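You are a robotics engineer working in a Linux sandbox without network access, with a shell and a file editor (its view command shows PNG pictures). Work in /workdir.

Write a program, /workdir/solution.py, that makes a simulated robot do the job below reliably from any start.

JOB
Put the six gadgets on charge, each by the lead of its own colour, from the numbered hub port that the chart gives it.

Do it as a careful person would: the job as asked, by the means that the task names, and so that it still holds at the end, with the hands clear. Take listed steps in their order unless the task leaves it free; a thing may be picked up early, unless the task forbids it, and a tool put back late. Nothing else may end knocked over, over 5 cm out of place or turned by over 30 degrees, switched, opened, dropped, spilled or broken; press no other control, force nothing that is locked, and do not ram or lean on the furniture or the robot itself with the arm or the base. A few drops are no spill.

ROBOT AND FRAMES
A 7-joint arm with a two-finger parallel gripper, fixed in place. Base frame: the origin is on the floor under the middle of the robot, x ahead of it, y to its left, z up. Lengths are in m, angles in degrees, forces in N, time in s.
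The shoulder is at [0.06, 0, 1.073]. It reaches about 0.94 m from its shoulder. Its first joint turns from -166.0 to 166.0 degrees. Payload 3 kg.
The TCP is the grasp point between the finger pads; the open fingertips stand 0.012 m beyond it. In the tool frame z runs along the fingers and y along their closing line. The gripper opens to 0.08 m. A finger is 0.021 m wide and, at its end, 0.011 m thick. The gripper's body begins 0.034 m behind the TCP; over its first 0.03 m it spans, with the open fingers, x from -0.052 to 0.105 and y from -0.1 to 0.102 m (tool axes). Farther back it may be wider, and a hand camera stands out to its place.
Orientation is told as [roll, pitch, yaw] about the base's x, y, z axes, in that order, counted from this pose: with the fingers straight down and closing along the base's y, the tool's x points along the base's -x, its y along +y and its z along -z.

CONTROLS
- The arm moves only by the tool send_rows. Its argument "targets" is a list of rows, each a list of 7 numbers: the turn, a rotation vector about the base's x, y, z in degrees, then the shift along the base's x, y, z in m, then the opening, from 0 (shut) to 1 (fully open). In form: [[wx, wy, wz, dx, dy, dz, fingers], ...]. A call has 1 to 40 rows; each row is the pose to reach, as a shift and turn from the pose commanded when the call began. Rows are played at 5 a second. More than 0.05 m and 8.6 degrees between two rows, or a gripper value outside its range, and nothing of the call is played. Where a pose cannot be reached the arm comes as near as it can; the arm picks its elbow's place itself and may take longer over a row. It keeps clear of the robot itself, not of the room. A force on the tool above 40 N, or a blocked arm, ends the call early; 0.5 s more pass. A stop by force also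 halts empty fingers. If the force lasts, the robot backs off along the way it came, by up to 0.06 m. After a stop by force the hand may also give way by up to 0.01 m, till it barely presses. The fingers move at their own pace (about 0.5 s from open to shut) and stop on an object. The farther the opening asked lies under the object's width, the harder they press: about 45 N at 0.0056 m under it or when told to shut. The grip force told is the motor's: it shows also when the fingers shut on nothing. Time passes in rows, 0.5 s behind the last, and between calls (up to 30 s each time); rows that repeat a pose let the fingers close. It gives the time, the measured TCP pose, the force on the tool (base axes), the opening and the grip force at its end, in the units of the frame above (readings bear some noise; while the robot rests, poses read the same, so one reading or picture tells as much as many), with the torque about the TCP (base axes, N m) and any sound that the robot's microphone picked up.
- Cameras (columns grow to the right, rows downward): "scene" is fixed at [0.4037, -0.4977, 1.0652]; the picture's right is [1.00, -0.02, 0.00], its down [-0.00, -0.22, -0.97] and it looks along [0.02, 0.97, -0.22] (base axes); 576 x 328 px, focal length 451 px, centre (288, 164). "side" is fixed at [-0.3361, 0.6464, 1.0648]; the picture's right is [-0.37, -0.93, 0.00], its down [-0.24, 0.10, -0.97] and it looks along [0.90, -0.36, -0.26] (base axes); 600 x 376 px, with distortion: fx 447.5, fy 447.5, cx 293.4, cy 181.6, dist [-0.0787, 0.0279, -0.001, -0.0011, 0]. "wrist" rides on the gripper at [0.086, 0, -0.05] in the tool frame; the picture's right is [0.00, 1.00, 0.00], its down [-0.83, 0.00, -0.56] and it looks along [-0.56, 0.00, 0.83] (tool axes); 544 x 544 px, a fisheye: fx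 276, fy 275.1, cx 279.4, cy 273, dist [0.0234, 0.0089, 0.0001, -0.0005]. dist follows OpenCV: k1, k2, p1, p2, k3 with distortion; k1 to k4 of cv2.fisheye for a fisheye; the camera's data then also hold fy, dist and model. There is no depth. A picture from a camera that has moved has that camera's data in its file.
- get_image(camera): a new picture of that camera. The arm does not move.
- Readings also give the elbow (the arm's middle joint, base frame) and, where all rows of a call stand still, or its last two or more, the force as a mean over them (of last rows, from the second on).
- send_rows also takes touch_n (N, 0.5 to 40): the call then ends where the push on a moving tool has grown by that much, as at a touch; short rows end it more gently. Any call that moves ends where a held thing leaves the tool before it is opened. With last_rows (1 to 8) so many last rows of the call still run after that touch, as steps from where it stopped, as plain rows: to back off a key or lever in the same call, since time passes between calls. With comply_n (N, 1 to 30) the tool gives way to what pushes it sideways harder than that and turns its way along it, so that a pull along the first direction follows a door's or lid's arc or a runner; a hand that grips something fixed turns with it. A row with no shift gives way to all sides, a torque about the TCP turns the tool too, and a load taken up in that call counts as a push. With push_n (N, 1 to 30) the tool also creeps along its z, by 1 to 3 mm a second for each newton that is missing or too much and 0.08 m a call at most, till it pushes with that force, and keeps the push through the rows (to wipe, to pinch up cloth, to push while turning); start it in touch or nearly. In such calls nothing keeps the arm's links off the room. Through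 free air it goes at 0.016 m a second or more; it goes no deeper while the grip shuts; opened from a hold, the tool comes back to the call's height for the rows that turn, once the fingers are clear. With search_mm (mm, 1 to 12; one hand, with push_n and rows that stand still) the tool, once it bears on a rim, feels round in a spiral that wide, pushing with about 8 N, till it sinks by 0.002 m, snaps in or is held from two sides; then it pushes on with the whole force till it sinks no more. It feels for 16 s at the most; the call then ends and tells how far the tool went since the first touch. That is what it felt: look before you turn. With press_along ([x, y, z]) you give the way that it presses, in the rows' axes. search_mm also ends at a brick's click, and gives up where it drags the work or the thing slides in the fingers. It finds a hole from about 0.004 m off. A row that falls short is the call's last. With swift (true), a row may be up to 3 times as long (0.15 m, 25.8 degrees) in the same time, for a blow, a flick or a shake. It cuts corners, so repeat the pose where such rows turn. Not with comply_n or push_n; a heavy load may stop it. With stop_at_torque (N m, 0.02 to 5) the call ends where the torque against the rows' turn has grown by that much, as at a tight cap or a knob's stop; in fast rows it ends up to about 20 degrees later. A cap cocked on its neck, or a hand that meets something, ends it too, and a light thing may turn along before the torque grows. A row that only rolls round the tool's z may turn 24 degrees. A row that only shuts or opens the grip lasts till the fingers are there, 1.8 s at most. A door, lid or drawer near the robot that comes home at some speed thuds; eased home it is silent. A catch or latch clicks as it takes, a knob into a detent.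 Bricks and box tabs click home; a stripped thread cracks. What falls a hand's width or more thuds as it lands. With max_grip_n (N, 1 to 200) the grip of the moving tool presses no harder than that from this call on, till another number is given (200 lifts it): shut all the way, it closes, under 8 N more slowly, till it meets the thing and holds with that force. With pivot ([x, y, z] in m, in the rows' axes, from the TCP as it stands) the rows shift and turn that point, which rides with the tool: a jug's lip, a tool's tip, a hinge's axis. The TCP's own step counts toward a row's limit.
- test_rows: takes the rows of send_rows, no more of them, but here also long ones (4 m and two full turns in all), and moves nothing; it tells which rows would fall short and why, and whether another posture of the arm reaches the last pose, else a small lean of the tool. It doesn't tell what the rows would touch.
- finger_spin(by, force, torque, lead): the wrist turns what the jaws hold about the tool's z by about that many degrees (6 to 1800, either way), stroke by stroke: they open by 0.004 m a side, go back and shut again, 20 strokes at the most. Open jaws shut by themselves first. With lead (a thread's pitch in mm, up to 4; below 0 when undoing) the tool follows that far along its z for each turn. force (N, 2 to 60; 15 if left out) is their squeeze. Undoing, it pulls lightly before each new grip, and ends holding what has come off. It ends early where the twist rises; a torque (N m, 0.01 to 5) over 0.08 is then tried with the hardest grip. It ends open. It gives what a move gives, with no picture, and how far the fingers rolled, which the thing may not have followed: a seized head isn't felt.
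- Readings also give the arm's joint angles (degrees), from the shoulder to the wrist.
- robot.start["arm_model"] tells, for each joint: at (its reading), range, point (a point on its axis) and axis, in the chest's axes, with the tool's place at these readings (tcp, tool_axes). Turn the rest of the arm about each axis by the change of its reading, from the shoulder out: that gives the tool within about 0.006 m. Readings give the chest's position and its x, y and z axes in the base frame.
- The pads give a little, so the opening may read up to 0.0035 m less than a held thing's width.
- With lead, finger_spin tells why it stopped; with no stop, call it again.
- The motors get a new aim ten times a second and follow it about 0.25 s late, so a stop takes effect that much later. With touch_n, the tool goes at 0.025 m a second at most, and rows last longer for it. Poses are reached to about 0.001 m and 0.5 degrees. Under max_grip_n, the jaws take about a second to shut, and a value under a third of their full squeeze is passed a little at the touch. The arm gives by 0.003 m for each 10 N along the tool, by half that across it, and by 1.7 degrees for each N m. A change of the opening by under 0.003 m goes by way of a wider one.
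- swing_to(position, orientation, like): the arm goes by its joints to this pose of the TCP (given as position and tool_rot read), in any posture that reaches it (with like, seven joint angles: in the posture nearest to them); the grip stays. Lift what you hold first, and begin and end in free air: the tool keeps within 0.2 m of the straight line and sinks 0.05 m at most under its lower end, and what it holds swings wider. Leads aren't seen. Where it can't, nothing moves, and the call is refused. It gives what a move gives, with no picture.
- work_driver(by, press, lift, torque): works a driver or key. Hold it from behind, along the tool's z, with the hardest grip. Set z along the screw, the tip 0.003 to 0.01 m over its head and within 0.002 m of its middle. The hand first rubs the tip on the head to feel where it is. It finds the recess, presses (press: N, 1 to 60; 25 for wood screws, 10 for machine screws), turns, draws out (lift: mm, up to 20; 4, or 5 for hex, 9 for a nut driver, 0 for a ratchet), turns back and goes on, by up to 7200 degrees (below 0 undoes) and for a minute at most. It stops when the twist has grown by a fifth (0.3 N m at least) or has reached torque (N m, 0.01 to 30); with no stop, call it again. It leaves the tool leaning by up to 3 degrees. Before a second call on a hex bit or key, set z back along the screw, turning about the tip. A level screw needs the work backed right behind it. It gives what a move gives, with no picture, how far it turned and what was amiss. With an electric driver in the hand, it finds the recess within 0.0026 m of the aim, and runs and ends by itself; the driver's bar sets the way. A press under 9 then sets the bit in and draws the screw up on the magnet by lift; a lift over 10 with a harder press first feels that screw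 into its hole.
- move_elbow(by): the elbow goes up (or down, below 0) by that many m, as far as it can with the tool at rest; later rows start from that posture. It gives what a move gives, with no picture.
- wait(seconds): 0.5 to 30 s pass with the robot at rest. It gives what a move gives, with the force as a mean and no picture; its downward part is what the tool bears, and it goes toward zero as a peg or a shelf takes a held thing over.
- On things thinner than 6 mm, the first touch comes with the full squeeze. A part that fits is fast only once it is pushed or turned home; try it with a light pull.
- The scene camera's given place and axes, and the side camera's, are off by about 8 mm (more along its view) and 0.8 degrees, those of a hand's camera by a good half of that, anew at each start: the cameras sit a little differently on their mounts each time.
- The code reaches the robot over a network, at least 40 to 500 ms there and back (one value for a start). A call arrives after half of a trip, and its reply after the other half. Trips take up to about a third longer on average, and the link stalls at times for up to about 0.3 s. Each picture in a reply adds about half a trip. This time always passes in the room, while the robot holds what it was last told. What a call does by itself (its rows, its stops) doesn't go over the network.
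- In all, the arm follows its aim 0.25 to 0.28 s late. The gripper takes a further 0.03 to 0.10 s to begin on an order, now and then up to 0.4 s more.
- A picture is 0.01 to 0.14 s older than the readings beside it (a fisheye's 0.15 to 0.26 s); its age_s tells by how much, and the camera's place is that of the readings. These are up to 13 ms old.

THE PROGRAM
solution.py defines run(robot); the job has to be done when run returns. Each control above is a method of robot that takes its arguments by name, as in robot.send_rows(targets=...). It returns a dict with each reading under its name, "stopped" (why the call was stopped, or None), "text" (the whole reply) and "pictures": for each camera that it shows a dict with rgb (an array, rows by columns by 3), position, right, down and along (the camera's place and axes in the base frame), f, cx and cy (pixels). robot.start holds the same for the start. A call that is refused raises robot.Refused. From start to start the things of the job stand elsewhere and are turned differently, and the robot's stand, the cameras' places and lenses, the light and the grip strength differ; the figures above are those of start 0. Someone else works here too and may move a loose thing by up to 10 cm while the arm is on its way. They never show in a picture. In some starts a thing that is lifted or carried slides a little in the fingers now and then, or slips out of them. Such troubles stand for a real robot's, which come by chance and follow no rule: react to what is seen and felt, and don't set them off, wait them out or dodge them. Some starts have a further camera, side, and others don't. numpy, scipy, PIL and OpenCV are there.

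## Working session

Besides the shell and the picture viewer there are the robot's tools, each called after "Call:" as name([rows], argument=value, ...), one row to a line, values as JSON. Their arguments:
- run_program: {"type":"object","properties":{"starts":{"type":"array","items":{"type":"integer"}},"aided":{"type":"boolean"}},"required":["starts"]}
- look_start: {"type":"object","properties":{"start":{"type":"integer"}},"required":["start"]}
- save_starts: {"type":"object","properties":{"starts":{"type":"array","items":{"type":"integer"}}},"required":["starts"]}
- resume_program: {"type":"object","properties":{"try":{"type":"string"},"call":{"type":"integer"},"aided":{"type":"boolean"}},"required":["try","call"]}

Start 0 reads:
time: 0.0
position: [0.4153, 0.0242, 1.0747]
tool_rot: [0.0, 0.0, 0.0]
ft_force: [0.0, -0.6, -0.3]
torque: [0.01, 0.01, 0.0]
grip_width: 0.0798
finger_force: 0.0
joint angles: [3.5, -34.7, 0.4, 151.3, 0.2, 63.4, 3.7]
elbow: [-0.0509, -0.0054, 1.3812]
chest position: [-0.0001, 0.0001, 1.0731]
chest axes: [[1.0, 0.0, 0.0], [0.0, 1.0, 0.0], [0.0, 0.0, 1.0]]
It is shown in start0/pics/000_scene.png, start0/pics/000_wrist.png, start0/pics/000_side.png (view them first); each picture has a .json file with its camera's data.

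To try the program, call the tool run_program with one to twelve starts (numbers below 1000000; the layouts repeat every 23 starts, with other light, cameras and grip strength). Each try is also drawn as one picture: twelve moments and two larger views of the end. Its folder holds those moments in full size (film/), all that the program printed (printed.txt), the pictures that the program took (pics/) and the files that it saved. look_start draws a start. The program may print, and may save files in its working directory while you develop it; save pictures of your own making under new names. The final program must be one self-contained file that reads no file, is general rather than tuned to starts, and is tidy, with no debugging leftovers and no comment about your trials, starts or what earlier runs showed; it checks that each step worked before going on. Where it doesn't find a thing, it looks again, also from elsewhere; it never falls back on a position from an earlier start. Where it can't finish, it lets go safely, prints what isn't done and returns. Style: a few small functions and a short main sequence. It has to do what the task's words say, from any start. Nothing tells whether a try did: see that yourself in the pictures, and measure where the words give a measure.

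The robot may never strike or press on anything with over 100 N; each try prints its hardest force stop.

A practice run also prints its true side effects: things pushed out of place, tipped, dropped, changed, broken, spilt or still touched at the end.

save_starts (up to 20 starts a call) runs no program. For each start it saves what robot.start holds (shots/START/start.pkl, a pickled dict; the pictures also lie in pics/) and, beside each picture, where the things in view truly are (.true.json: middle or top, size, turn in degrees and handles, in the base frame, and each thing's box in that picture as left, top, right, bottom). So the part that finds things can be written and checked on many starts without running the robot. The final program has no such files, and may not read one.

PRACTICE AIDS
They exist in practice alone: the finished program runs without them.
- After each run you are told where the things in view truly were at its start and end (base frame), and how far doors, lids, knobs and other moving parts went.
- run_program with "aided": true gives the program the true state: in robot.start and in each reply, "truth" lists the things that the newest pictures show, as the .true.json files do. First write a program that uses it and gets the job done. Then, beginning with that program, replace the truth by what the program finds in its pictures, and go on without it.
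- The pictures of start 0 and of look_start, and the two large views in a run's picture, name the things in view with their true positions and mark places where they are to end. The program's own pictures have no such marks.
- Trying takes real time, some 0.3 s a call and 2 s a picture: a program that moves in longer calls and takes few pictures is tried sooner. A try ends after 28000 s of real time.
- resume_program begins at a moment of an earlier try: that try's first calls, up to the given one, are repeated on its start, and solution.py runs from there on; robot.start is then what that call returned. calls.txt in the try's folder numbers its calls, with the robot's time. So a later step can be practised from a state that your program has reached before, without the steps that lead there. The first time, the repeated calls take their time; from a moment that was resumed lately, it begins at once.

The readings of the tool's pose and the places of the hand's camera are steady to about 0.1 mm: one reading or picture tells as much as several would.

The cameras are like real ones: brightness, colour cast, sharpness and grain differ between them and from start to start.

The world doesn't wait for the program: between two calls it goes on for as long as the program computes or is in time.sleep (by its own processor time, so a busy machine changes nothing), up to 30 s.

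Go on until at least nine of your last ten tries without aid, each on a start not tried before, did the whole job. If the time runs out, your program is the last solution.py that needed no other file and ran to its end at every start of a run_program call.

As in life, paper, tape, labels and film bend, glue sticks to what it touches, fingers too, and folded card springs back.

```bash
cd /workdir; ls -laR . | head -50; cat start0/pics/*.json; nproc; free -g; python3 -V
```

```text
.:
total 16
drwxr-xr-x  4 agent agent 4096 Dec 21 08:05 .
drwxr-xr-x 22 root  root  4096 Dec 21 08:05 ..
drwxr-xr-x  2 agent agent 4096 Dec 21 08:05 pics
drwxr-xr-x  3 agent agent 4096 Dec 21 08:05 start0

./pics:
total 8
drwxr-xr-x 2 agent agent 4096 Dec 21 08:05 .
drwxr-xr-x 4 agent agent 4096 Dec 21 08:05 ..

./start0:
total 12
drwxr-xr-x 3 agent agent 4096 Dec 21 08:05 .
drwxr-xr-x 4 agent agent 4096 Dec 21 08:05 ..
drwxr-xr-x 2 agent agent 4096 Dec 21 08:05 pics

./start0/pics:
total 964
drwxr-xr-x 2 agent agent   4096 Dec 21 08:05 .
drwxr-xr-x 3 agent agent   4096 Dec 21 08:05 ..
-rw-r--r-- 1 agent agent    198 Jan  1  1970 000_scene.json
-rw-r--r-- 1 agent agent 278276 Jan  1  1970 000_scene.png
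-rw-r--r-- 1 agent agent    279 Jan  1  1970 000_side.json
-rw-r--r-- 1 agent agent 318086 Jan  1  1970 000_side.png
-rw-r--r-- 1 agent agent    266 Jan  1  1970 000_wrist.json
-rw-r--r-- 1 agent agent 365046 Jan  1  1970 000_wrist.png
{"position": [0.4037, -0.4977, 1.0652], "right": [0.9998, -0.019, 0.0], "down": [-0.0042, -0.2229, -0.9748], "along": [0.0185, 0.9747, -0.2229], "f": 450.6, "cx": 288.0, "cy": 164.0, "age_s": 0.102}{"position": [-0.3361, 0.6464, 1.0648], "right": [-0.3698, -0.9291, 0.0], "down": [-0.2415, 0.0961, -0.9656], "along": [0.8972, -0.3571, -0.2599], "f": 447.5, "cx": 293.4, "cy": 181.6, "fy": 447.5, "dist": [-0.0787, 0.0279, -0.001, -0.0011, 0], "model": "radial", "age_s": 0.095}{"position": [0.3296, 0.0242, 1.1255], "right": [0.0, 1.0, -0.0019], "down": [0.8271, 0.001, 0.562], "along": [0.562, -0.0015, -0.8271], "f": 276.0, "cx": 279.4, "cy": 273.0, "fy": 275.1, "dist": [0.0234, 0.0089, 0.0001, -0.0005], "model": "fisheye", "age_s": 0.159}2
               total        used        free      shared  buff/cache   available
Mem:               3           0           3           0           0           3
Swap:              0           0           0
Python 3.13.15
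```

View /workdir/start0/pics/000_scene.png

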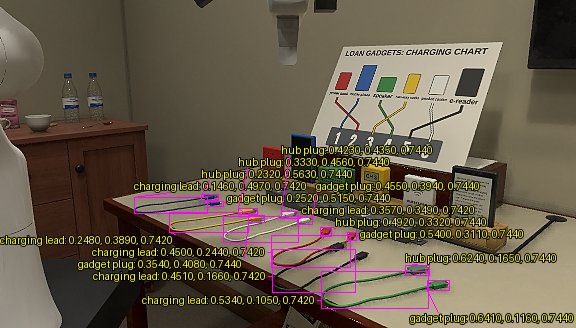

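View /workdir/start0/pics/000_wrist.png

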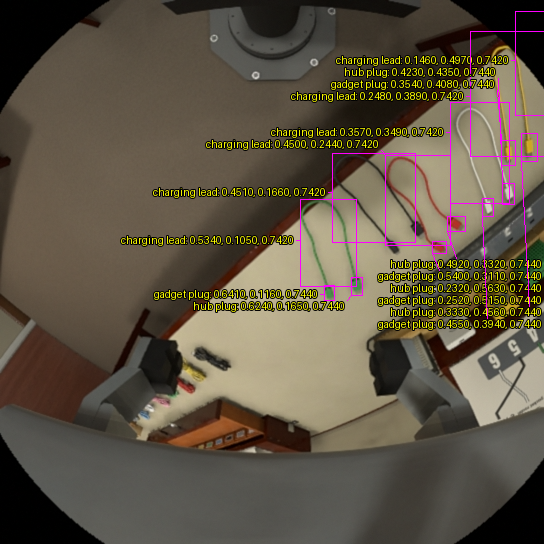

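View /workdir/start0/pics/000_side.png

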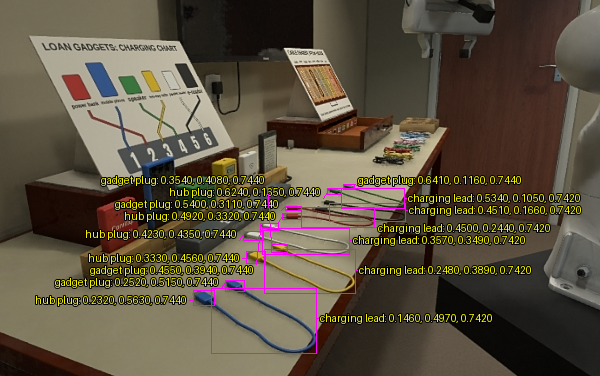

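Call:
save_starts(starts=[0,1,2,3,4,5,6,7,8,9,10,11])

```text
shots/0: start.pkl, pics/000_scene.true.json, pics/000_wrist.true.json, pics/000_side.true.json
shots/1: start.pkl, pics/000_scene.true.json, pics/000_wrist.true.json, pics/000_side.true.json
shots/2: start.pkl, pics/000_scene.true.json, pics/000_wrist.true.json, pics/000_side.true.json
shots/3: start.pkl, pics/000_scene.true.json, pics/000_wrist.true.json, pics/000_side.true.json
shots/4: start.pkl, pics/000_scene.true.json, pics/000_wrist.true.json, pics/000_side.true.json
shots/5: start.pkl, pics/000_scene.true.json, pics/000_wrist.true.json, pics/000_side.true.json
shots/6: start.pkl, pics/000_scene.true.json, pics/000_wrist.true.json, pics/000_side.true.json
shots/7: start.pkl, pics/000_scene.true.json, pics/000_wrist.true.json, pics/000_side.true.json
shots/8: start.pkl, pics/000_scene.true.json, pics/000_wrist.true.json, pics/000_side.true.json
shots/9: start.pkl, pics/000_scene.true.json, pics/000_wrist.true.json, pics/000_side.true.json
shots/10: start.pkl, pics/000_scene.true.json, pics/000_wrist.true.json, pics/000_side.true.json
shots/11: start.pkl, pics/000_scene.true.json, pics/000_wrist.true.json, pics/000_side.true.json
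```

```bash
cd /workdir; ls -R shots/0; for f in shots/0/pics/*.true.json; do echo $f; cat $f; echo; done; python3 -c "
import pickle
d=pickle.load(open('shots/0/start.pkl','rb'))
for k,v in d.items():
    if k=='pictures':
        for c,p in v.items(): print(c,{a:(b.shape if a=='rgb' else b) for a,b in p.items()})
    else: print(k,v)
"; python3 -c "import cv2,scipy,numpy,PIL;print(cv2.__version__,scipy.__version__,numpy.__version__)"; pip list 2>/dev/null
```

```text
shots/0:
pics
start.pkl

shots/0/pics:
000_scene.json
000_scene.png
000_scene.true.json
000_side.json
000_side.png
000_side.true.json
000_wrist.json
000_wrist.png
000_wrist.true.json
shots/0/pics/000_scene.true.json
{"time_s": 0.0, "things": [{"name": "charging lead", "centre": [0.45, 0.244, 0.742], "corners": [[0.391, 0.204, 0.742], [0.413, 0.186, 0.742], [0.532, 0.293, 0.744], [0.484, 0.312, 0.744]], "top_z": 0.744, "box": [271, 235, 350, 267]}, {"name": "hub plug", "centre": [0.492, 0.332, 0.744], "size": [0.016, 0.008, 0.033], "yaw": -23.0, "tilt": 90, "foot_top_z": [0.74, 0.748], "box": [320, 227, 331, 236]}, {"name": "gadget plug", "centre": [0.54, 0.311, 0.744], "size": [0.013, 0.008, 0.03], "yaw": -23.0, "tilt": 90, "foot_top_z": [0.74, 0.748], "box": [347, 232, 356, 240]}, {"name": "charging lead", "centre": [0.146, 0.497, 0.742], "corners": [[0.092, 0.456, 0.742], [0.234, 0.507, 0.744], [0.212, 0.554, 0.744], [0.076, 0.486, 0.742]], "top_z": 0.744, "box": [134, 197, 207, 213]}, {"name": "hub plug", "centre": [0.232, 0.563, 0.744], "size": [0.016, 0.008, 0.033], "yaw": -67.0, "tilt": 90, "foot_top_z": [0.74, 0.748], "box": [201, 194, 218, 200]}, {"name": "gadget plug", "centre": [0.252, 0.515, 0.744], "size": [0.013, 0.008, 0.03], "yaw": -67.0, "tilt": 90, "foot_top_z": [0.74, 0.748], "box": [207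, 201, 223, 206]}, {"name": "charging lead", "centre": [0.534, 0.105, 0.742], "corners": [[0.48, 0.061, 0.742], [0.622, 0.109, 0.744], [0.604, 0.158, 0.744], [0.468, 0.097, 0.742]], "top_z": 0.744, "box": [321, 271, 428, 308]}, {"name": "hub plug", "centre": [0.624, 0.165, 0.744], "size": [0.016, 0.008, 0.033], "yaw": -70.0, "tilt": 90, "foot_top_z": [0.74, 0.748], "box": [405, 265, 429, 275]}, {"name": "gadget plug", "centre": [0.641, 0.116, 0.744], "size": [0.013, 0.008, 0.03], "yaw": -70.0, "tilt": 90, "foot_top_z": [0.74, 0.748], "box": [427, 280, 449, 290]}, {"name": "charging lead", "centre": [0.248, 0.389, 0.742], "corners": [[0.198, 0.345, 0.742], [0.336, 0.4, 0.744], [0.313, 0.447, 0.744], [0.179, 0.381, 0.742]], "top_z": 0.744, "box": [169, 212, 248, 232]}, {"name": "hub plug", "centre": [0.333, 0.456, 0.744], "size": [0.016, 0.008, 0.033], "yaw": -66.0, "tilt": 90, "foot_top_z": [0.74, 0.748], "box": [238, 208, 257, 214]}, {"name": "gadget plug", "centre": [0.354, 0.408, 0.744], "size": [0.013, 0.008, 0.03], "yaw": -66.0, "tilt": 90, "foot_top_z": [0.74, 0.748], "box": [248, 215, 264, 222]}, {"name": "charging lead", "centre": [0.357, 0.349, 0.742], "corners": [[0.32, 0.29, 0.742], [0.439, 0.381, 0.744], [0.406, 0.421, 0.744], [0.297, 0.32, 0.742]], "top_z": 0.744, "box": [223, 216, 298, 242]}, {"name": "hub plug", "centre": [0.423, 0.435, 0.744], "size": [0.016, 0.008, 0.033], "yaw": -52.0, "tilt": 90, "foot_top_z": [0.74, 0.748], "box": [281, 211, 297, 218]}, {"name": "gadget plug", "centre": [0.455, 0.394, 0.744], "size": [0.013, 0.008, 0.03], "yaw": -52.0, "tilt": 90, "foot_top_z": [0.74, 0.748], "box": [297, 217, 312, 224]}, {"name": "charging lead", "centre": [0.451, 0.166, 0.742], "corners": [[0.394, 0.131, 0.742], [0.419, 0.104, 0.742], [0.53, 0.206, 0.744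], [0.493, 0.243, 0.744]], "top_z": 0.744, "box": [272, 249, 355, 292]}]}
shots/0/pics/000_side.true.json
{"time_s": 0.0, "things": [{"name": "charging lead", "centre": [0.45, 0.244, 0.742], "corners": [[0.391, 0.204, 0.742], [0.413, 0.186, 0.742], [0.532, 0.293, 0.744], [0.484, 0.312, 0.744]], "top_z": 0.744, "box": [301, 207, 374, 227]}, {"name": "hub plug", "centre": [0.492, 0.332, 0.744], "size": [0.016, 0.008, 0.033], "yaw": -23.0, "tilt": 90, "foot_top_z": [0.74, 0.748], "box": [282, 213, 301, 219]}, {"name": "gadget plug", "centre": [0.54, 0.311, 0.744], "size": [0.013, 0.008, 0.03], "yaw": -23.0, "tilt": 90, "foot_top_z": [0.74, 0.748], "box": [285, 206, 301, 210]}, {"name": "charging lead", "centre": [0.146, 0.497, 0.742], "corners": [[0.092, 0.456, 0.742], [0.234, 0.507, 0.744], [0.212, 0.554, 0.744], [0.076, 0.486, 0.742]], "top_z": 0.744, "box": [211, 288, 316, 353]}, {"name": "hub plug", "centre": [0.232, 0.563, 0.744], "size": [0.016, 0.008, 0.033], "yaw": -67.0, "tilt": 90, "foot_top_z": [0.74, 0.748], "box": [193, 290, 214, 305]}, {"name": "gadget plug", "centre": [0.252, 0.515, 0.744], "size": [0.013, 0.008, 0.03], "yaw": -67.0, "tilt": 90, "foot_top_z": [0.74, 0.748], "box": [225, 280, 244, 291]}, {"name": "charging lead", "centre": [0.534, 0.105, 0.742], "corners": [[0.48, 0.061, 0.742], [0.622, 0.109, 0.744], [0.604, 0.158, 0.744], [0.468, 0.097, 0.742]], "top_z": 0.744, "box": [341, 188, 404, 208]}, {"name": "hub plug", "centre": [0.624, 0.165, 0.744], "size": [0.016, 0.008, 0.033], "yaw": -70.0, "tilt": 90, "foot_top_z": [0.74, 0.748], "box": [327, 188, 341, 194]}, {"name": "gadget plug", "centre": [0.641, 0.116, 0.744], "size": [0.013, 0.008, 0.03], "yaw": -70.0, "tilt": 90, "foot_top_z": [0.74, 0.748], "box": [343, 184, 354, 189]}, {"name": "charging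 lead", "centre": [0.248, 0.389, 0.742], "corners": [[0.198, 0.345, 0.742], [0.336, 0.4, 0.744], [0.313, 0.447, 0.744], [0.179, 0.381, 0.742]], "top_z": 0.744, "box": [264, 249, 355, 293]}, {"name": "hub plug", "centre": [0.333, 0.456, 0.744], "size": [0.016, 0.008, 0.033], "yaw": -66.0, "tilt": 90, "foot_top_z": [0.74, 0.748], "box": [246, 251, 265, 263]}, {"name": "gadget plug", "centre": [0.354, 0.408, 0.744], "size": [0.013, 0.008, 0.03], "yaw": -66.0, "tilt": 90, "foot_top_z": [0.74, 0.748], "box": [271, 244, 287, 252]}, {"name": "charging lead", "centre": [0.357, 0.349, 0.742], "corners": [[0.32, 0.29, 0.742], [0.439, 0.381, 0.744], [0.406, 0.421, 0.744], [0.297, 0.32, 0.742]], "top_z": 0.744, "box": [262, 228, 349, 254]}, {"name": "hub plug", "centre": [0.423, 0.435, 0.744], "size": [0.016, 0.008, 0.033], "yaw": -52.0, "tilt": 90, "foot_top_z": [0.74, 0.748], "box": [243, 231, 263, 240]}, {"name": "gadget plug", "centre": [0.455, 0.394, 0.744], "size": [0.013, 0.008, 0.03], "yaw": -52.0, "tilt": 90, "foot_top_z": [0.74, 0.748], "box": [260, 223, 278, 230]}, {"name": "charging lead", "centre": [0.451, 0.166, 0.742], "corners": [[0.394, 0.131, 0.742], [0.419, 0.104, 0.742], [0.53, 0.206, 0.744], [0.493, 0.243, 0.744]], "top_z": 0.744, "box": [329, 203, 405, 221]}]}
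shots/0/pics/000_wrist.true.json
{"time_s": 0.0, "things": [{"name": "charging lead", "centre": [0.45, 0.244, 0.742], "corners": [[0.391, 0.204, 0.742], [0.413, 0.186, 0.742], [0.532, 0.293, 0.744], [0.484, 0.312, 0.744]], "top_z": 0.744, "box": [385, 155, 450, 245]}, {"name": "hub plug", "centre": [0.492, 0.332, 0.744], "size": [0.016, 0.008, 0.033], "yaw": -23.0, "tilt": 90, "foot_top_z": [0.74, 0.748], "box": [447, 216, 465, 231]}, {"name": "gadget plug", "centre": [0.54, 0.311, 0.744], "size": [0.013, 0.008, 0.03], "yaw": -23.0, "tilt": 90, "foot_top_z": [0.74, 0.748], "box": [432, 241, 446, 253]}, {"name": "charging lead", "centre": [0.146, 0.497, 0.742], "corners": [[0.092, 0.456, 0.742], [0.234, 0.507, 0.744], [0.212, 0.554, 0.744], [0.076, 0.486, 0.742]], "top_z": 0.744, "box": [515, 11, 582, 115]}, {"name": "hub plug", "centre": [0.232, 0.563, 0.744], "size": [0.016, 0.008, 0.033], "yaw": -67.0, "tilt": 90, "foot_top_z": [0.74, 0.748], "box": [562, 91, 584, 125]}, {"name": "gadget plug", "centre": [0.252, 0.515, 0.744], "size": [0.013, 0.008, 0.03], "yaw": -67.0, "tilt": 90, "foot_top_z": [0.74, 0.748], "box": [547, 96, 566, 126]}, {"name": "charging lead", "centre": [0.534, 0.105, 0.742], "corners": [[0.48, 0.061, 0.742], [0.622, 0.109, 0.744], [0.604, 0.158, 0.744], [0.468, 0.097, 0.742]], "top_z": 0.744, "box": [300, 199, 356, 286]}, {"name": "hub plug", "centre": [0.624, 0.165, 0.744], "size": [0.016, 0.008, 0.033], "yaw": -70.0, "tilt": 90, "foot_top_z": [0.74, 0.748], "box": [351, 277, 362, 295]}, {"name": "gadget plug", "centre": [0.641, 0.116, 0.744], "size": [0.013, 0.008, 0.03], "yaw": -70.0, "tilt": 90, "foot_top_z": [0.74, 0.748], "box": [324, 285, 334, 300]}, {"name": "charging lead", "centre": [0.248, 0.389, 0.742], "corners": [[0.198, 0.345, 0.742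], [0.336, 0.4, 0.744], [0.313, 0.447, 0.744], [0.179, 0.381, 0.742]], "top_z": 0.744, "box": [470, 31, 549, 156]}, {"name": "hub plug", "centre": [0.333, 0.456, 0.744], "size": [0.016, 0.008, 0.033], "yaw": -66.0, "tilt": 90, "foot_top_z": [0.74, 0.748], "box": [521, 133, 537, 161]}, {"name": "gadget plug", "centre": [0.354, 0.408, 0.744], "size": [0.013, 0.008, 0.03], "yaw": -66.0, "tilt": 90, "foot_top_z": [0.74, 0.748], "box": [501, 140, 515, 165]}, {"name": "charging lead", "centre": [0.357, 0.349, 0.742], "corners": [[0.32, 0.29, 0.742], [0.439, 0.381, 0.744], [0.406, 0.421, 0.744], [0.297, 0.32, 0.742]], "top_z": 0.744, "box": [450, 102, 509, 203]}, {"name": "hub plug", "centre": [0.423, 0.435, 0.744], "size": [0.016, 0.008, 0.033], "yaw": -52.0, "tilt": 90, "foot_top_z": [0.74, 0.748], "box": [502, 183, 514, 204]}, {"name": "gadget plug", "centre": [0.455, 0.394, 0.744], "size": [0.013, 0.008, 0.03], "yaw": -52.0, "tilt": 90, "foot_top_z": [0.74, 0.748], "box": [482, 198, 493, 216]}, {"name": "charging lead", "centre": [0.451, 0.166, 0.742], "corners": [[0.394, 0.131, 0.742], [0.419, 0.104, 0.742], [0.53, 0.206, 0.744], [0.493, 0.243, 0.744]], "top_z": 0.744, "box": [332, 153, 415, 242]}]}
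stopped None
text time: 0.0
position: [0.4153, 0.0242, 1.0747]
tool_rot: [0.0, 0.0, 0.0]
ft_force: [0.0, -0.6, -0.3]
torque: [0.01, 0.01, 0.0]
grip_width: 0.0798
finger_force: 0.0
joint angles: [3.5, -34.7, 0.4, 151.3, 0.2, 63.4, 3.7]
elbow: [-0.0509, -0.0054, 1.3812]
chest position: [-0.0001, 0.0001, 1.0731]
chest axes: [[1.0, 0.0, 0.0], [0.0, 1.0, 0.0], [0.0, 0.0, 1.0]]
time 0.0
position [0.4153, 0.0242, 1.0747]
tool_rot [0.0, 0.0, 0.0]
ft_force [0.0, -0.6, -0.3]
torque [0.01, 0.01, 0.0]
grip_width 0.0798
finger_force 0.0
joint angles [3.5, -34.7, 0.4, 151.3, 0.2, 63.4, 3.7]
elbow [-0.0509, -0.0054, 1.3812]
chest position [-0.0001, 0.0001, 1.0731]
chest axes [[1.0, 0.0, 0.0], [0.0, 1.0, 0.0], [0.0, 0.0, 1.0]]
scene {'position': array([ 0.4037, -0.4977,  1.0652]), 'right': array([ 0.9998, -0.019 ,  0.    ]), 'down': array([-0.0042, -0.2229, -0.9748]), 'along': array([ 0.0185,  0.9747, -0.2229]), 'f': 450.6, 'cx': 288.0, 'cy': 164.0, 'age_s': 0.102, 'rgb': (328, 576, 3)}
wrist {'position': array([0.3296, 0.0242, 1.1255]), 'right': array([ 0.    ,  1.    , -0.0019]), 'down': array([0.8271, 0.001 , 0.562 ]), 'along': array([ 0.562 , -0.0015, -0.8271]), 'f': 276.0, 'cx': 279.4, 'cy': 273.0, 'fy': 275.1, 'dist': array([ 0.0234,  0.0089,  0.0001, -0.0005]), 'model': 'fisheye', 'age_s': 0.159, 'rgb': (544, 544, 3)}
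side {'position': array([-0.3361,  0.6464,  1.0648]), 'right': array([-0.3698, -0.9291,  0.    ]), 'down': array([-0.2415,  0.0961, -0.9656]), 'along': array([ 0.8972, -0.3571, -0.2599]), 'f': 447.5, 'cx': 293.4, 'cy': 181.6, 'fy': 447.5, 'dist': array([-0.0787,  0.0279, -0.001 , -0.0011,  0.    ]), 'model': 'radial', 'age_s': 0.095, 'rgb': (376, 600, 3)}
arm_model {'at': [3.5, -34.73, 0.38, 151.31, 0.23, 63.43, 3.72], 'range': [[-164.0, 164.0], [-99.0, 99.0], [-164.0, 164.0], [6.0, 174.0], [-164.0, 164.0], [-33.0, 179.0], [-209.0, 119.0]], 'point': [[0.06, 0.0, 0.0], [0.06, 0.0, 0.0], [-0.1197, -0.011, 0.2597], [-0.052, -0.0063, 0.3067], [0.3275, 0.0186, 0.2086], [0.3275, 0.0186, 0.2086], [0.4153, 0.0243, 0.1016]], 'axis': [[0.0, 0.0, 1.0], [-0.0611, 0.9981, 0.0], [-0.5686, -0.0348, 0.8219], [-0.0666, 0.9978, -0.0038], [0.8924, 0.0578, -0.4475], [-0.0648, 0.9979, -0.0003], [-0.0001, -0.0003, -1.0]], 'slides': [False, False, False, False, False, False, False], 'tcp': [0.4153, 0.0243, 0.0016], 'tool_axes': [[-1.0, 0.0002, 0.0001], [0.0002, 1.0, -0.0003], [-0.0001, -0.0003, -1.0]]}
4.12.0 1.16.1 2.3.5
```

Call:
save_starts(starts=[12,13,14,15,16,17,18,19,20,21,22])

```text
shots/12: start.pkl, pics/000_scene.true.json, pics/000_wrist.true.json, pics/000_side.true.json
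shots/13: start.pkl, pics/000_scene.true.json, pics/000_wrist.true.json, pics/000_side.true.json
shots/14: start.pkl, pics/000_scene.true.json, pics/000_wrist.true.json, pics/000_side.true.json
shots/15: start.pkl, pics/000_scene.true.json, pics/000_wrist.true.json, pics/000_side.true.json
shots/16: start.pkl, pics/000_scene.true.json, pics/000_wrist.true.json, pics/000_side.true.json
shots/17: start.pkl, pics/000_scene.true.json, pics/000_wrist.true.json, pics/000_side.true.json
shots/18: start.pkl, pics/000_scene.true.json, pics/000_wrist.true.json, pics/000_side.true.json
shots/19: start.pkl, pics/000_scene.true.json, pics/000_wrist.true.json, pics/000_side.true.json
shots/20: start.pkl, pics/000_scene.true.json, pics/000_wrist.true.json, pics/000_side.true.json
shots/21: start.pkl, pics/000_scene.true.json, pics/000_wrist.true.json, pics/000_side.true.json
shots/22: start.pkl, pics/000_scene.true.json, pics/000_wrist.true.json, pics/000_side.true.json
```

```bash
cd /workdir; mkdir -p v; cat > mont.py <<'E'
import pickle,cv2,numpy as np,sys
def load(s): return pickle.load(open(f'shots/{s}/start.pkl','rb'))
if __name__=='__main__':
    d=load(0)
    a=d['pictures']['scene']['rgb'];b=d['pictures']['side']['rgb']
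    cv2.imwrite('v/a.png',cv2.resize(a,None,fx=3,fy=3,interpolation=cv2.INTER_CUBIC)[...,::-1])
    cv2.imwrite('v/b.png',cv2.resize(b,None,fx=3,fy=3,interpolation=cv2.INTER_CUBIC)[...,::-1])
    for k in range(2):
        ims=[]
        for s in range(k*12,k*12+12):
            im=np.zeros((380,620,3),np.uint8)
            if s<23:
                a=load(s)['pictures']['scene']['rgb']; h,w=a.shape[:2]; im[:min(h,380),:min(w,620)]=a[:380,:620]
                cv2.putText(im,str(s),(5,25),0,1,(255,255,0),2)
            ims.append(im)
        cv2.imwrite(f'v/m{k}.png',np.vstack([np.hstack(ims[i:i+3]) for i in range(0,12,3)])[...,::-1])
    for s in range(23):
        d=load(s); print(s,d['position'],d['chest position'],{c:(p['rgb'].shape,np.round(p['position'],2).tolist(),round(p['f']),p.get('model')) for c,p in d['pictures'].items()})
E
python3 mont.py
```

```text
0 [0.4153, 0.0242, 1.0747] [-0.0001, 0.0001, 1.0731] {'scene': ((328, 576, 3), [0.4, -0.5, 1.07], 451, None), 'wrist': ((544, 544, 3), [0.33, 0.02, 1.13], 276, 'fisheye'), 'side': ((376, 600, 3), [-0.34, 0.65, 1.06], 448, 'radial')}
1 [0.341, 0.4441, 1.0945] [-0.0, 0.0, 1.073] {'scene': ((328, 576, 3), [0.85, -0.36, 1.11], 418, None), 'wrist': ((544, 544, 3), [0.25, 0.44, 1.15], 276, 'fisheye'), 'side': ((376, 600, 3), [-0.25, 0.79, 1.11], 443, 'radial')}
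2 [0.5564, 0.0023, 1.0717] [-0.0, 0.0002, 1.073] {'scene': ((328, 576, 3), [0.49, -0.48, 1.12], 451, None), 'wrist': ((544, 544, 3), [0.47, 0.0, 1.12], 276, 'fisheye'), 'side': ((376, 600, 3), [0.16, 0.46, 1.68], 340, 'radial')}
3 [0.5043, -0.0436, 1.0012] [-0.0, -0.0, 1.0728] {'scene': ((328, 576, 3), [0.85, -0.35, 1.32], 409, None), 'wrist': ((544, 544, 3), [0.42, -0.04, 1.05], 276, 'fisheye'), 'side': ((376, 600, 3), [0.42, 0.2, 1.73], 364, 'radial')}
4 [0.4111, 0.0023, 1.0115] [-0.0, -0.0001, 1.073] {'scene': ((328, 576, 3), [-0.19, 0.68, 1.13], 451, None), 'wrist': ((544, 544, 3), [0.32, 0.0, 1.06], 276, 'fisheye'), 'side': ((376, 600, 3), [0.73, -0.46, 1.13], 470, 'radial')}
5 [0.5099, 0.0544, 1.0009] [0.0001, 0.0, 1.0729] {'scene': ((328, 576, 3), [0.99, -0.45, 1.19], 409, None), 'wrist': ((544, 544, 3), [0.42, 0.05, 1.05], 276, 'fisheye'), 'side': ((376, 600, 3), [0.69, -0.05, 1.72], 352, 'radial')}
6 [0.3957, 0.3503, 0.9959] [-0.0002, 0.0001, 1.073] {'scene': ((328, 576, 3), [0.49, -0.37, 1.08], 451, None), 'wrist': ((544, 544, 3), [0.31, 0.35, 1.05], 276, 'fisheye'), 'side': ((376, 600, 3), [-0.27, 0.69, 1.22], 468, 'radial')}
7 [0.0611, 0.3792, 1.0308] [-0.0002, -0.0001, 1.0728] {'scene': ((328, 576, 3), [0.75, -0.36, 1.16], 434, None), 'wrist': ((544, 544, 3), [-0.03, 0.38, 1.08], 276, 'fisheye'), 'side': ((376, 600, 3), [0.29, 0.25, 1.73], 368, 'radial')}
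8 [0.4359, 0.049, 0.9973] [0.0002, 0.0001, 1.073] {'scene': ((328, 576, 3), [-0.29, 0.31, 1.07], 451, None), 'wrist': ((544, 544, 3), [0.35, 0.05, 1.05], 276, 'fisheye'), 'side': ((376, 600, 3), [0.8, -0.44, 1.07], 480, 'radial')}
9 [0.4733, -0.1071, 0.9888] [-0.0001, 0.0, 1.0732] {'scene': ((328, 576, 3), [0.78, -0.45, 1.19], 451, None), 'wrist': ((544, 544, 3), [0.39, -0.11, 1.04], 276, 'fisheye'), 'side': ((376, 600, 3), [0.38, 0.3, 1.78], 322, 'radial')}
10 [0.4118, 0.3651, 1.0484] [0.0001, -0.0001, 1.073] {'scene': ((328, 576, 3), [0.8, -0.51, 1.18], 415, None), 'wrist': ((544, 544, 3), [0.33, 0.36, 1.1], 276, 'fisheye'), 'side': ((376, 600, 3), [-0.16, 0.62, 1.15], 480, 'radial')}
11 [0.4276, -0.1238, 0.9916] [0.0, -0.0001, 1.073] {'scene': ((328, 576, 3), [-0.23, 0.58, 1.22], 449, None), 'wrist': ((544, 544, 3), [0.34, -0.12, 1.04], 276, 'fisheye'), 'side': ((376, 600, 3), [0.49, 0.14, 1.77], 332, 'radial')}
12 [0.4949, -0.1403, 1.0645] [0.0001, -0.0001, 1.0731] {'scene': ((328, 576, 3), [-0.19, 0.62, 1.27], 430, None), 'wrist': ((544, 544, 3), [0.41, -0.14, 1.12], 276, 'fisheye'), 'side': ((376, 600, 3), [0.32, 0.2, 1.77], 317, 'radial')}
13 [0.4222, 0.0444, 1.0462] [-0.0, 0.0001, 1.073] {'scene': ((328, 576, 3), [0.63, -0.46, 1.05], 451, None), 'wrist': ((544, 544, 3), [0.34, 0.04, 1.1], 276, 'fisheye'), 'side': ((376, 600, 3), [-0.3, 0.4, 1.31], 445, 'radial')}
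14 [0.4611, -0.1506, 1.0843] [-0.0001, 0.0, 1.073] {'scene': ((328, 576, 3), [0.86, -0.47, 1.23], 420, None), 'wrist': ((544, 544, 3), [0.37, -0.15, 1.14], 276, 'fisheye'), 'side': ((376, 600, 3), [0.27, 0.19, 1.77], 379, 'radial')}
15 [0.4978, 0.0606, 1.0859] [-0.0002, -0.0, 1.0732] {'scene': ((328, 576, 3), [0.96, -0.37, 1.15], 451, None), 'wrist': ((544, 544, 3), [0.41, 0.06, 1.14], 276, 'fisheye'), 'side': ((376, 600, 3), [-0.21, 0.74, 1.15], 457, 'radial')}
16 [0.4319, -0.0512, 1.0281] [0.0001, -0.0001, 1.0728] {'scene': ((328, 576, 3), [-0.33, 0.32, 1.2], 446, None), 'wrist': ((544, 544, 3), [0.35, -0.05, 1.08], 276, 'fisheye'), 'side': ((376, 600, 3), [0.77, -0.39, 1.2], 473, 'radial')}
17 [0.2317, 0.3817, 1.0197] [0.0003, -0.0002, 1.073] {'scene': ((328, 576, 3), [0.65, -0.55, 1.07], 436, None), 'wrist': ((544, 544, 3), [0.15, 0.38, 1.07], 276, 'fisheye'), 'side': ((376, 600, 3), [-0.2, 0.7, 1.07], 446, 'radial')}
18 [0.4951, -0.0116, 1.0221] [0.0001, 0.0, 1.073] {'scene': ((328, 576, 3), [0.47, -0.54, 1.12], 451, None), 'wrist': ((544, 544, 3), [0.41, -0.01, 1.07], 276, 'fisheye'), 'side': ((376, 600, 3), [0.61, 0.02, 1.71], 398, 'radial')}
19 [0.4532, 0.2344, 1.0352] [0.0001, -0.0001, 1.0731] {'scene': ((328, 576, 3), [-0.23, 0.73, 1.06], 451, None), 'wrist': ((544, 544, 3), [0.37, 0.24, 1.09], 276, 'fisheye'), 'side': ((376, 600, 3), [0.84, -0.28, 1.33], 426, 'radial')}
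20 [0.3885, -0.0217, 1.0887] [0.0001, -0.0001, 1.073] {'scene': ((328, 576, 3), [1.04, -0.42, 1.08], 441, None), 'wrist': ((544, 544, 3), [0.3, -0.02, 1.14], 276, 'fisheye'), 'side': ((376, 600, 3), [-0.21, 0.62, 1.08], 480, 'radial')}
21 [0.3396, 0.3467, 1.0859] [0.0001, -0.0002, 1.0731] {'scene': ((328, 576, 3), [-0.27, 0.68, 1.07], 451, None), 'wrist': ((544, 544, 3), [0.25, 0.35, 1.14], 276, 'fisheye'), 'side': ((376, 600, 3), [0.57, 0.12, 1.73], 305, 'radial')}
22 [0.4283, -0.302, 1.0082] [-0.0, 0.0, 1.0729] {'scene': ((328, 576, 3), [0.05, 0.47, 1.2], 419, None), 'wrist': ((544, 544, 3), [0.34, -0.3, 1.06], 276, 'fisheye'), 'side': ((376, 600, 3), [0.42, -0.9, 1.2], 452, 'radial')}
```

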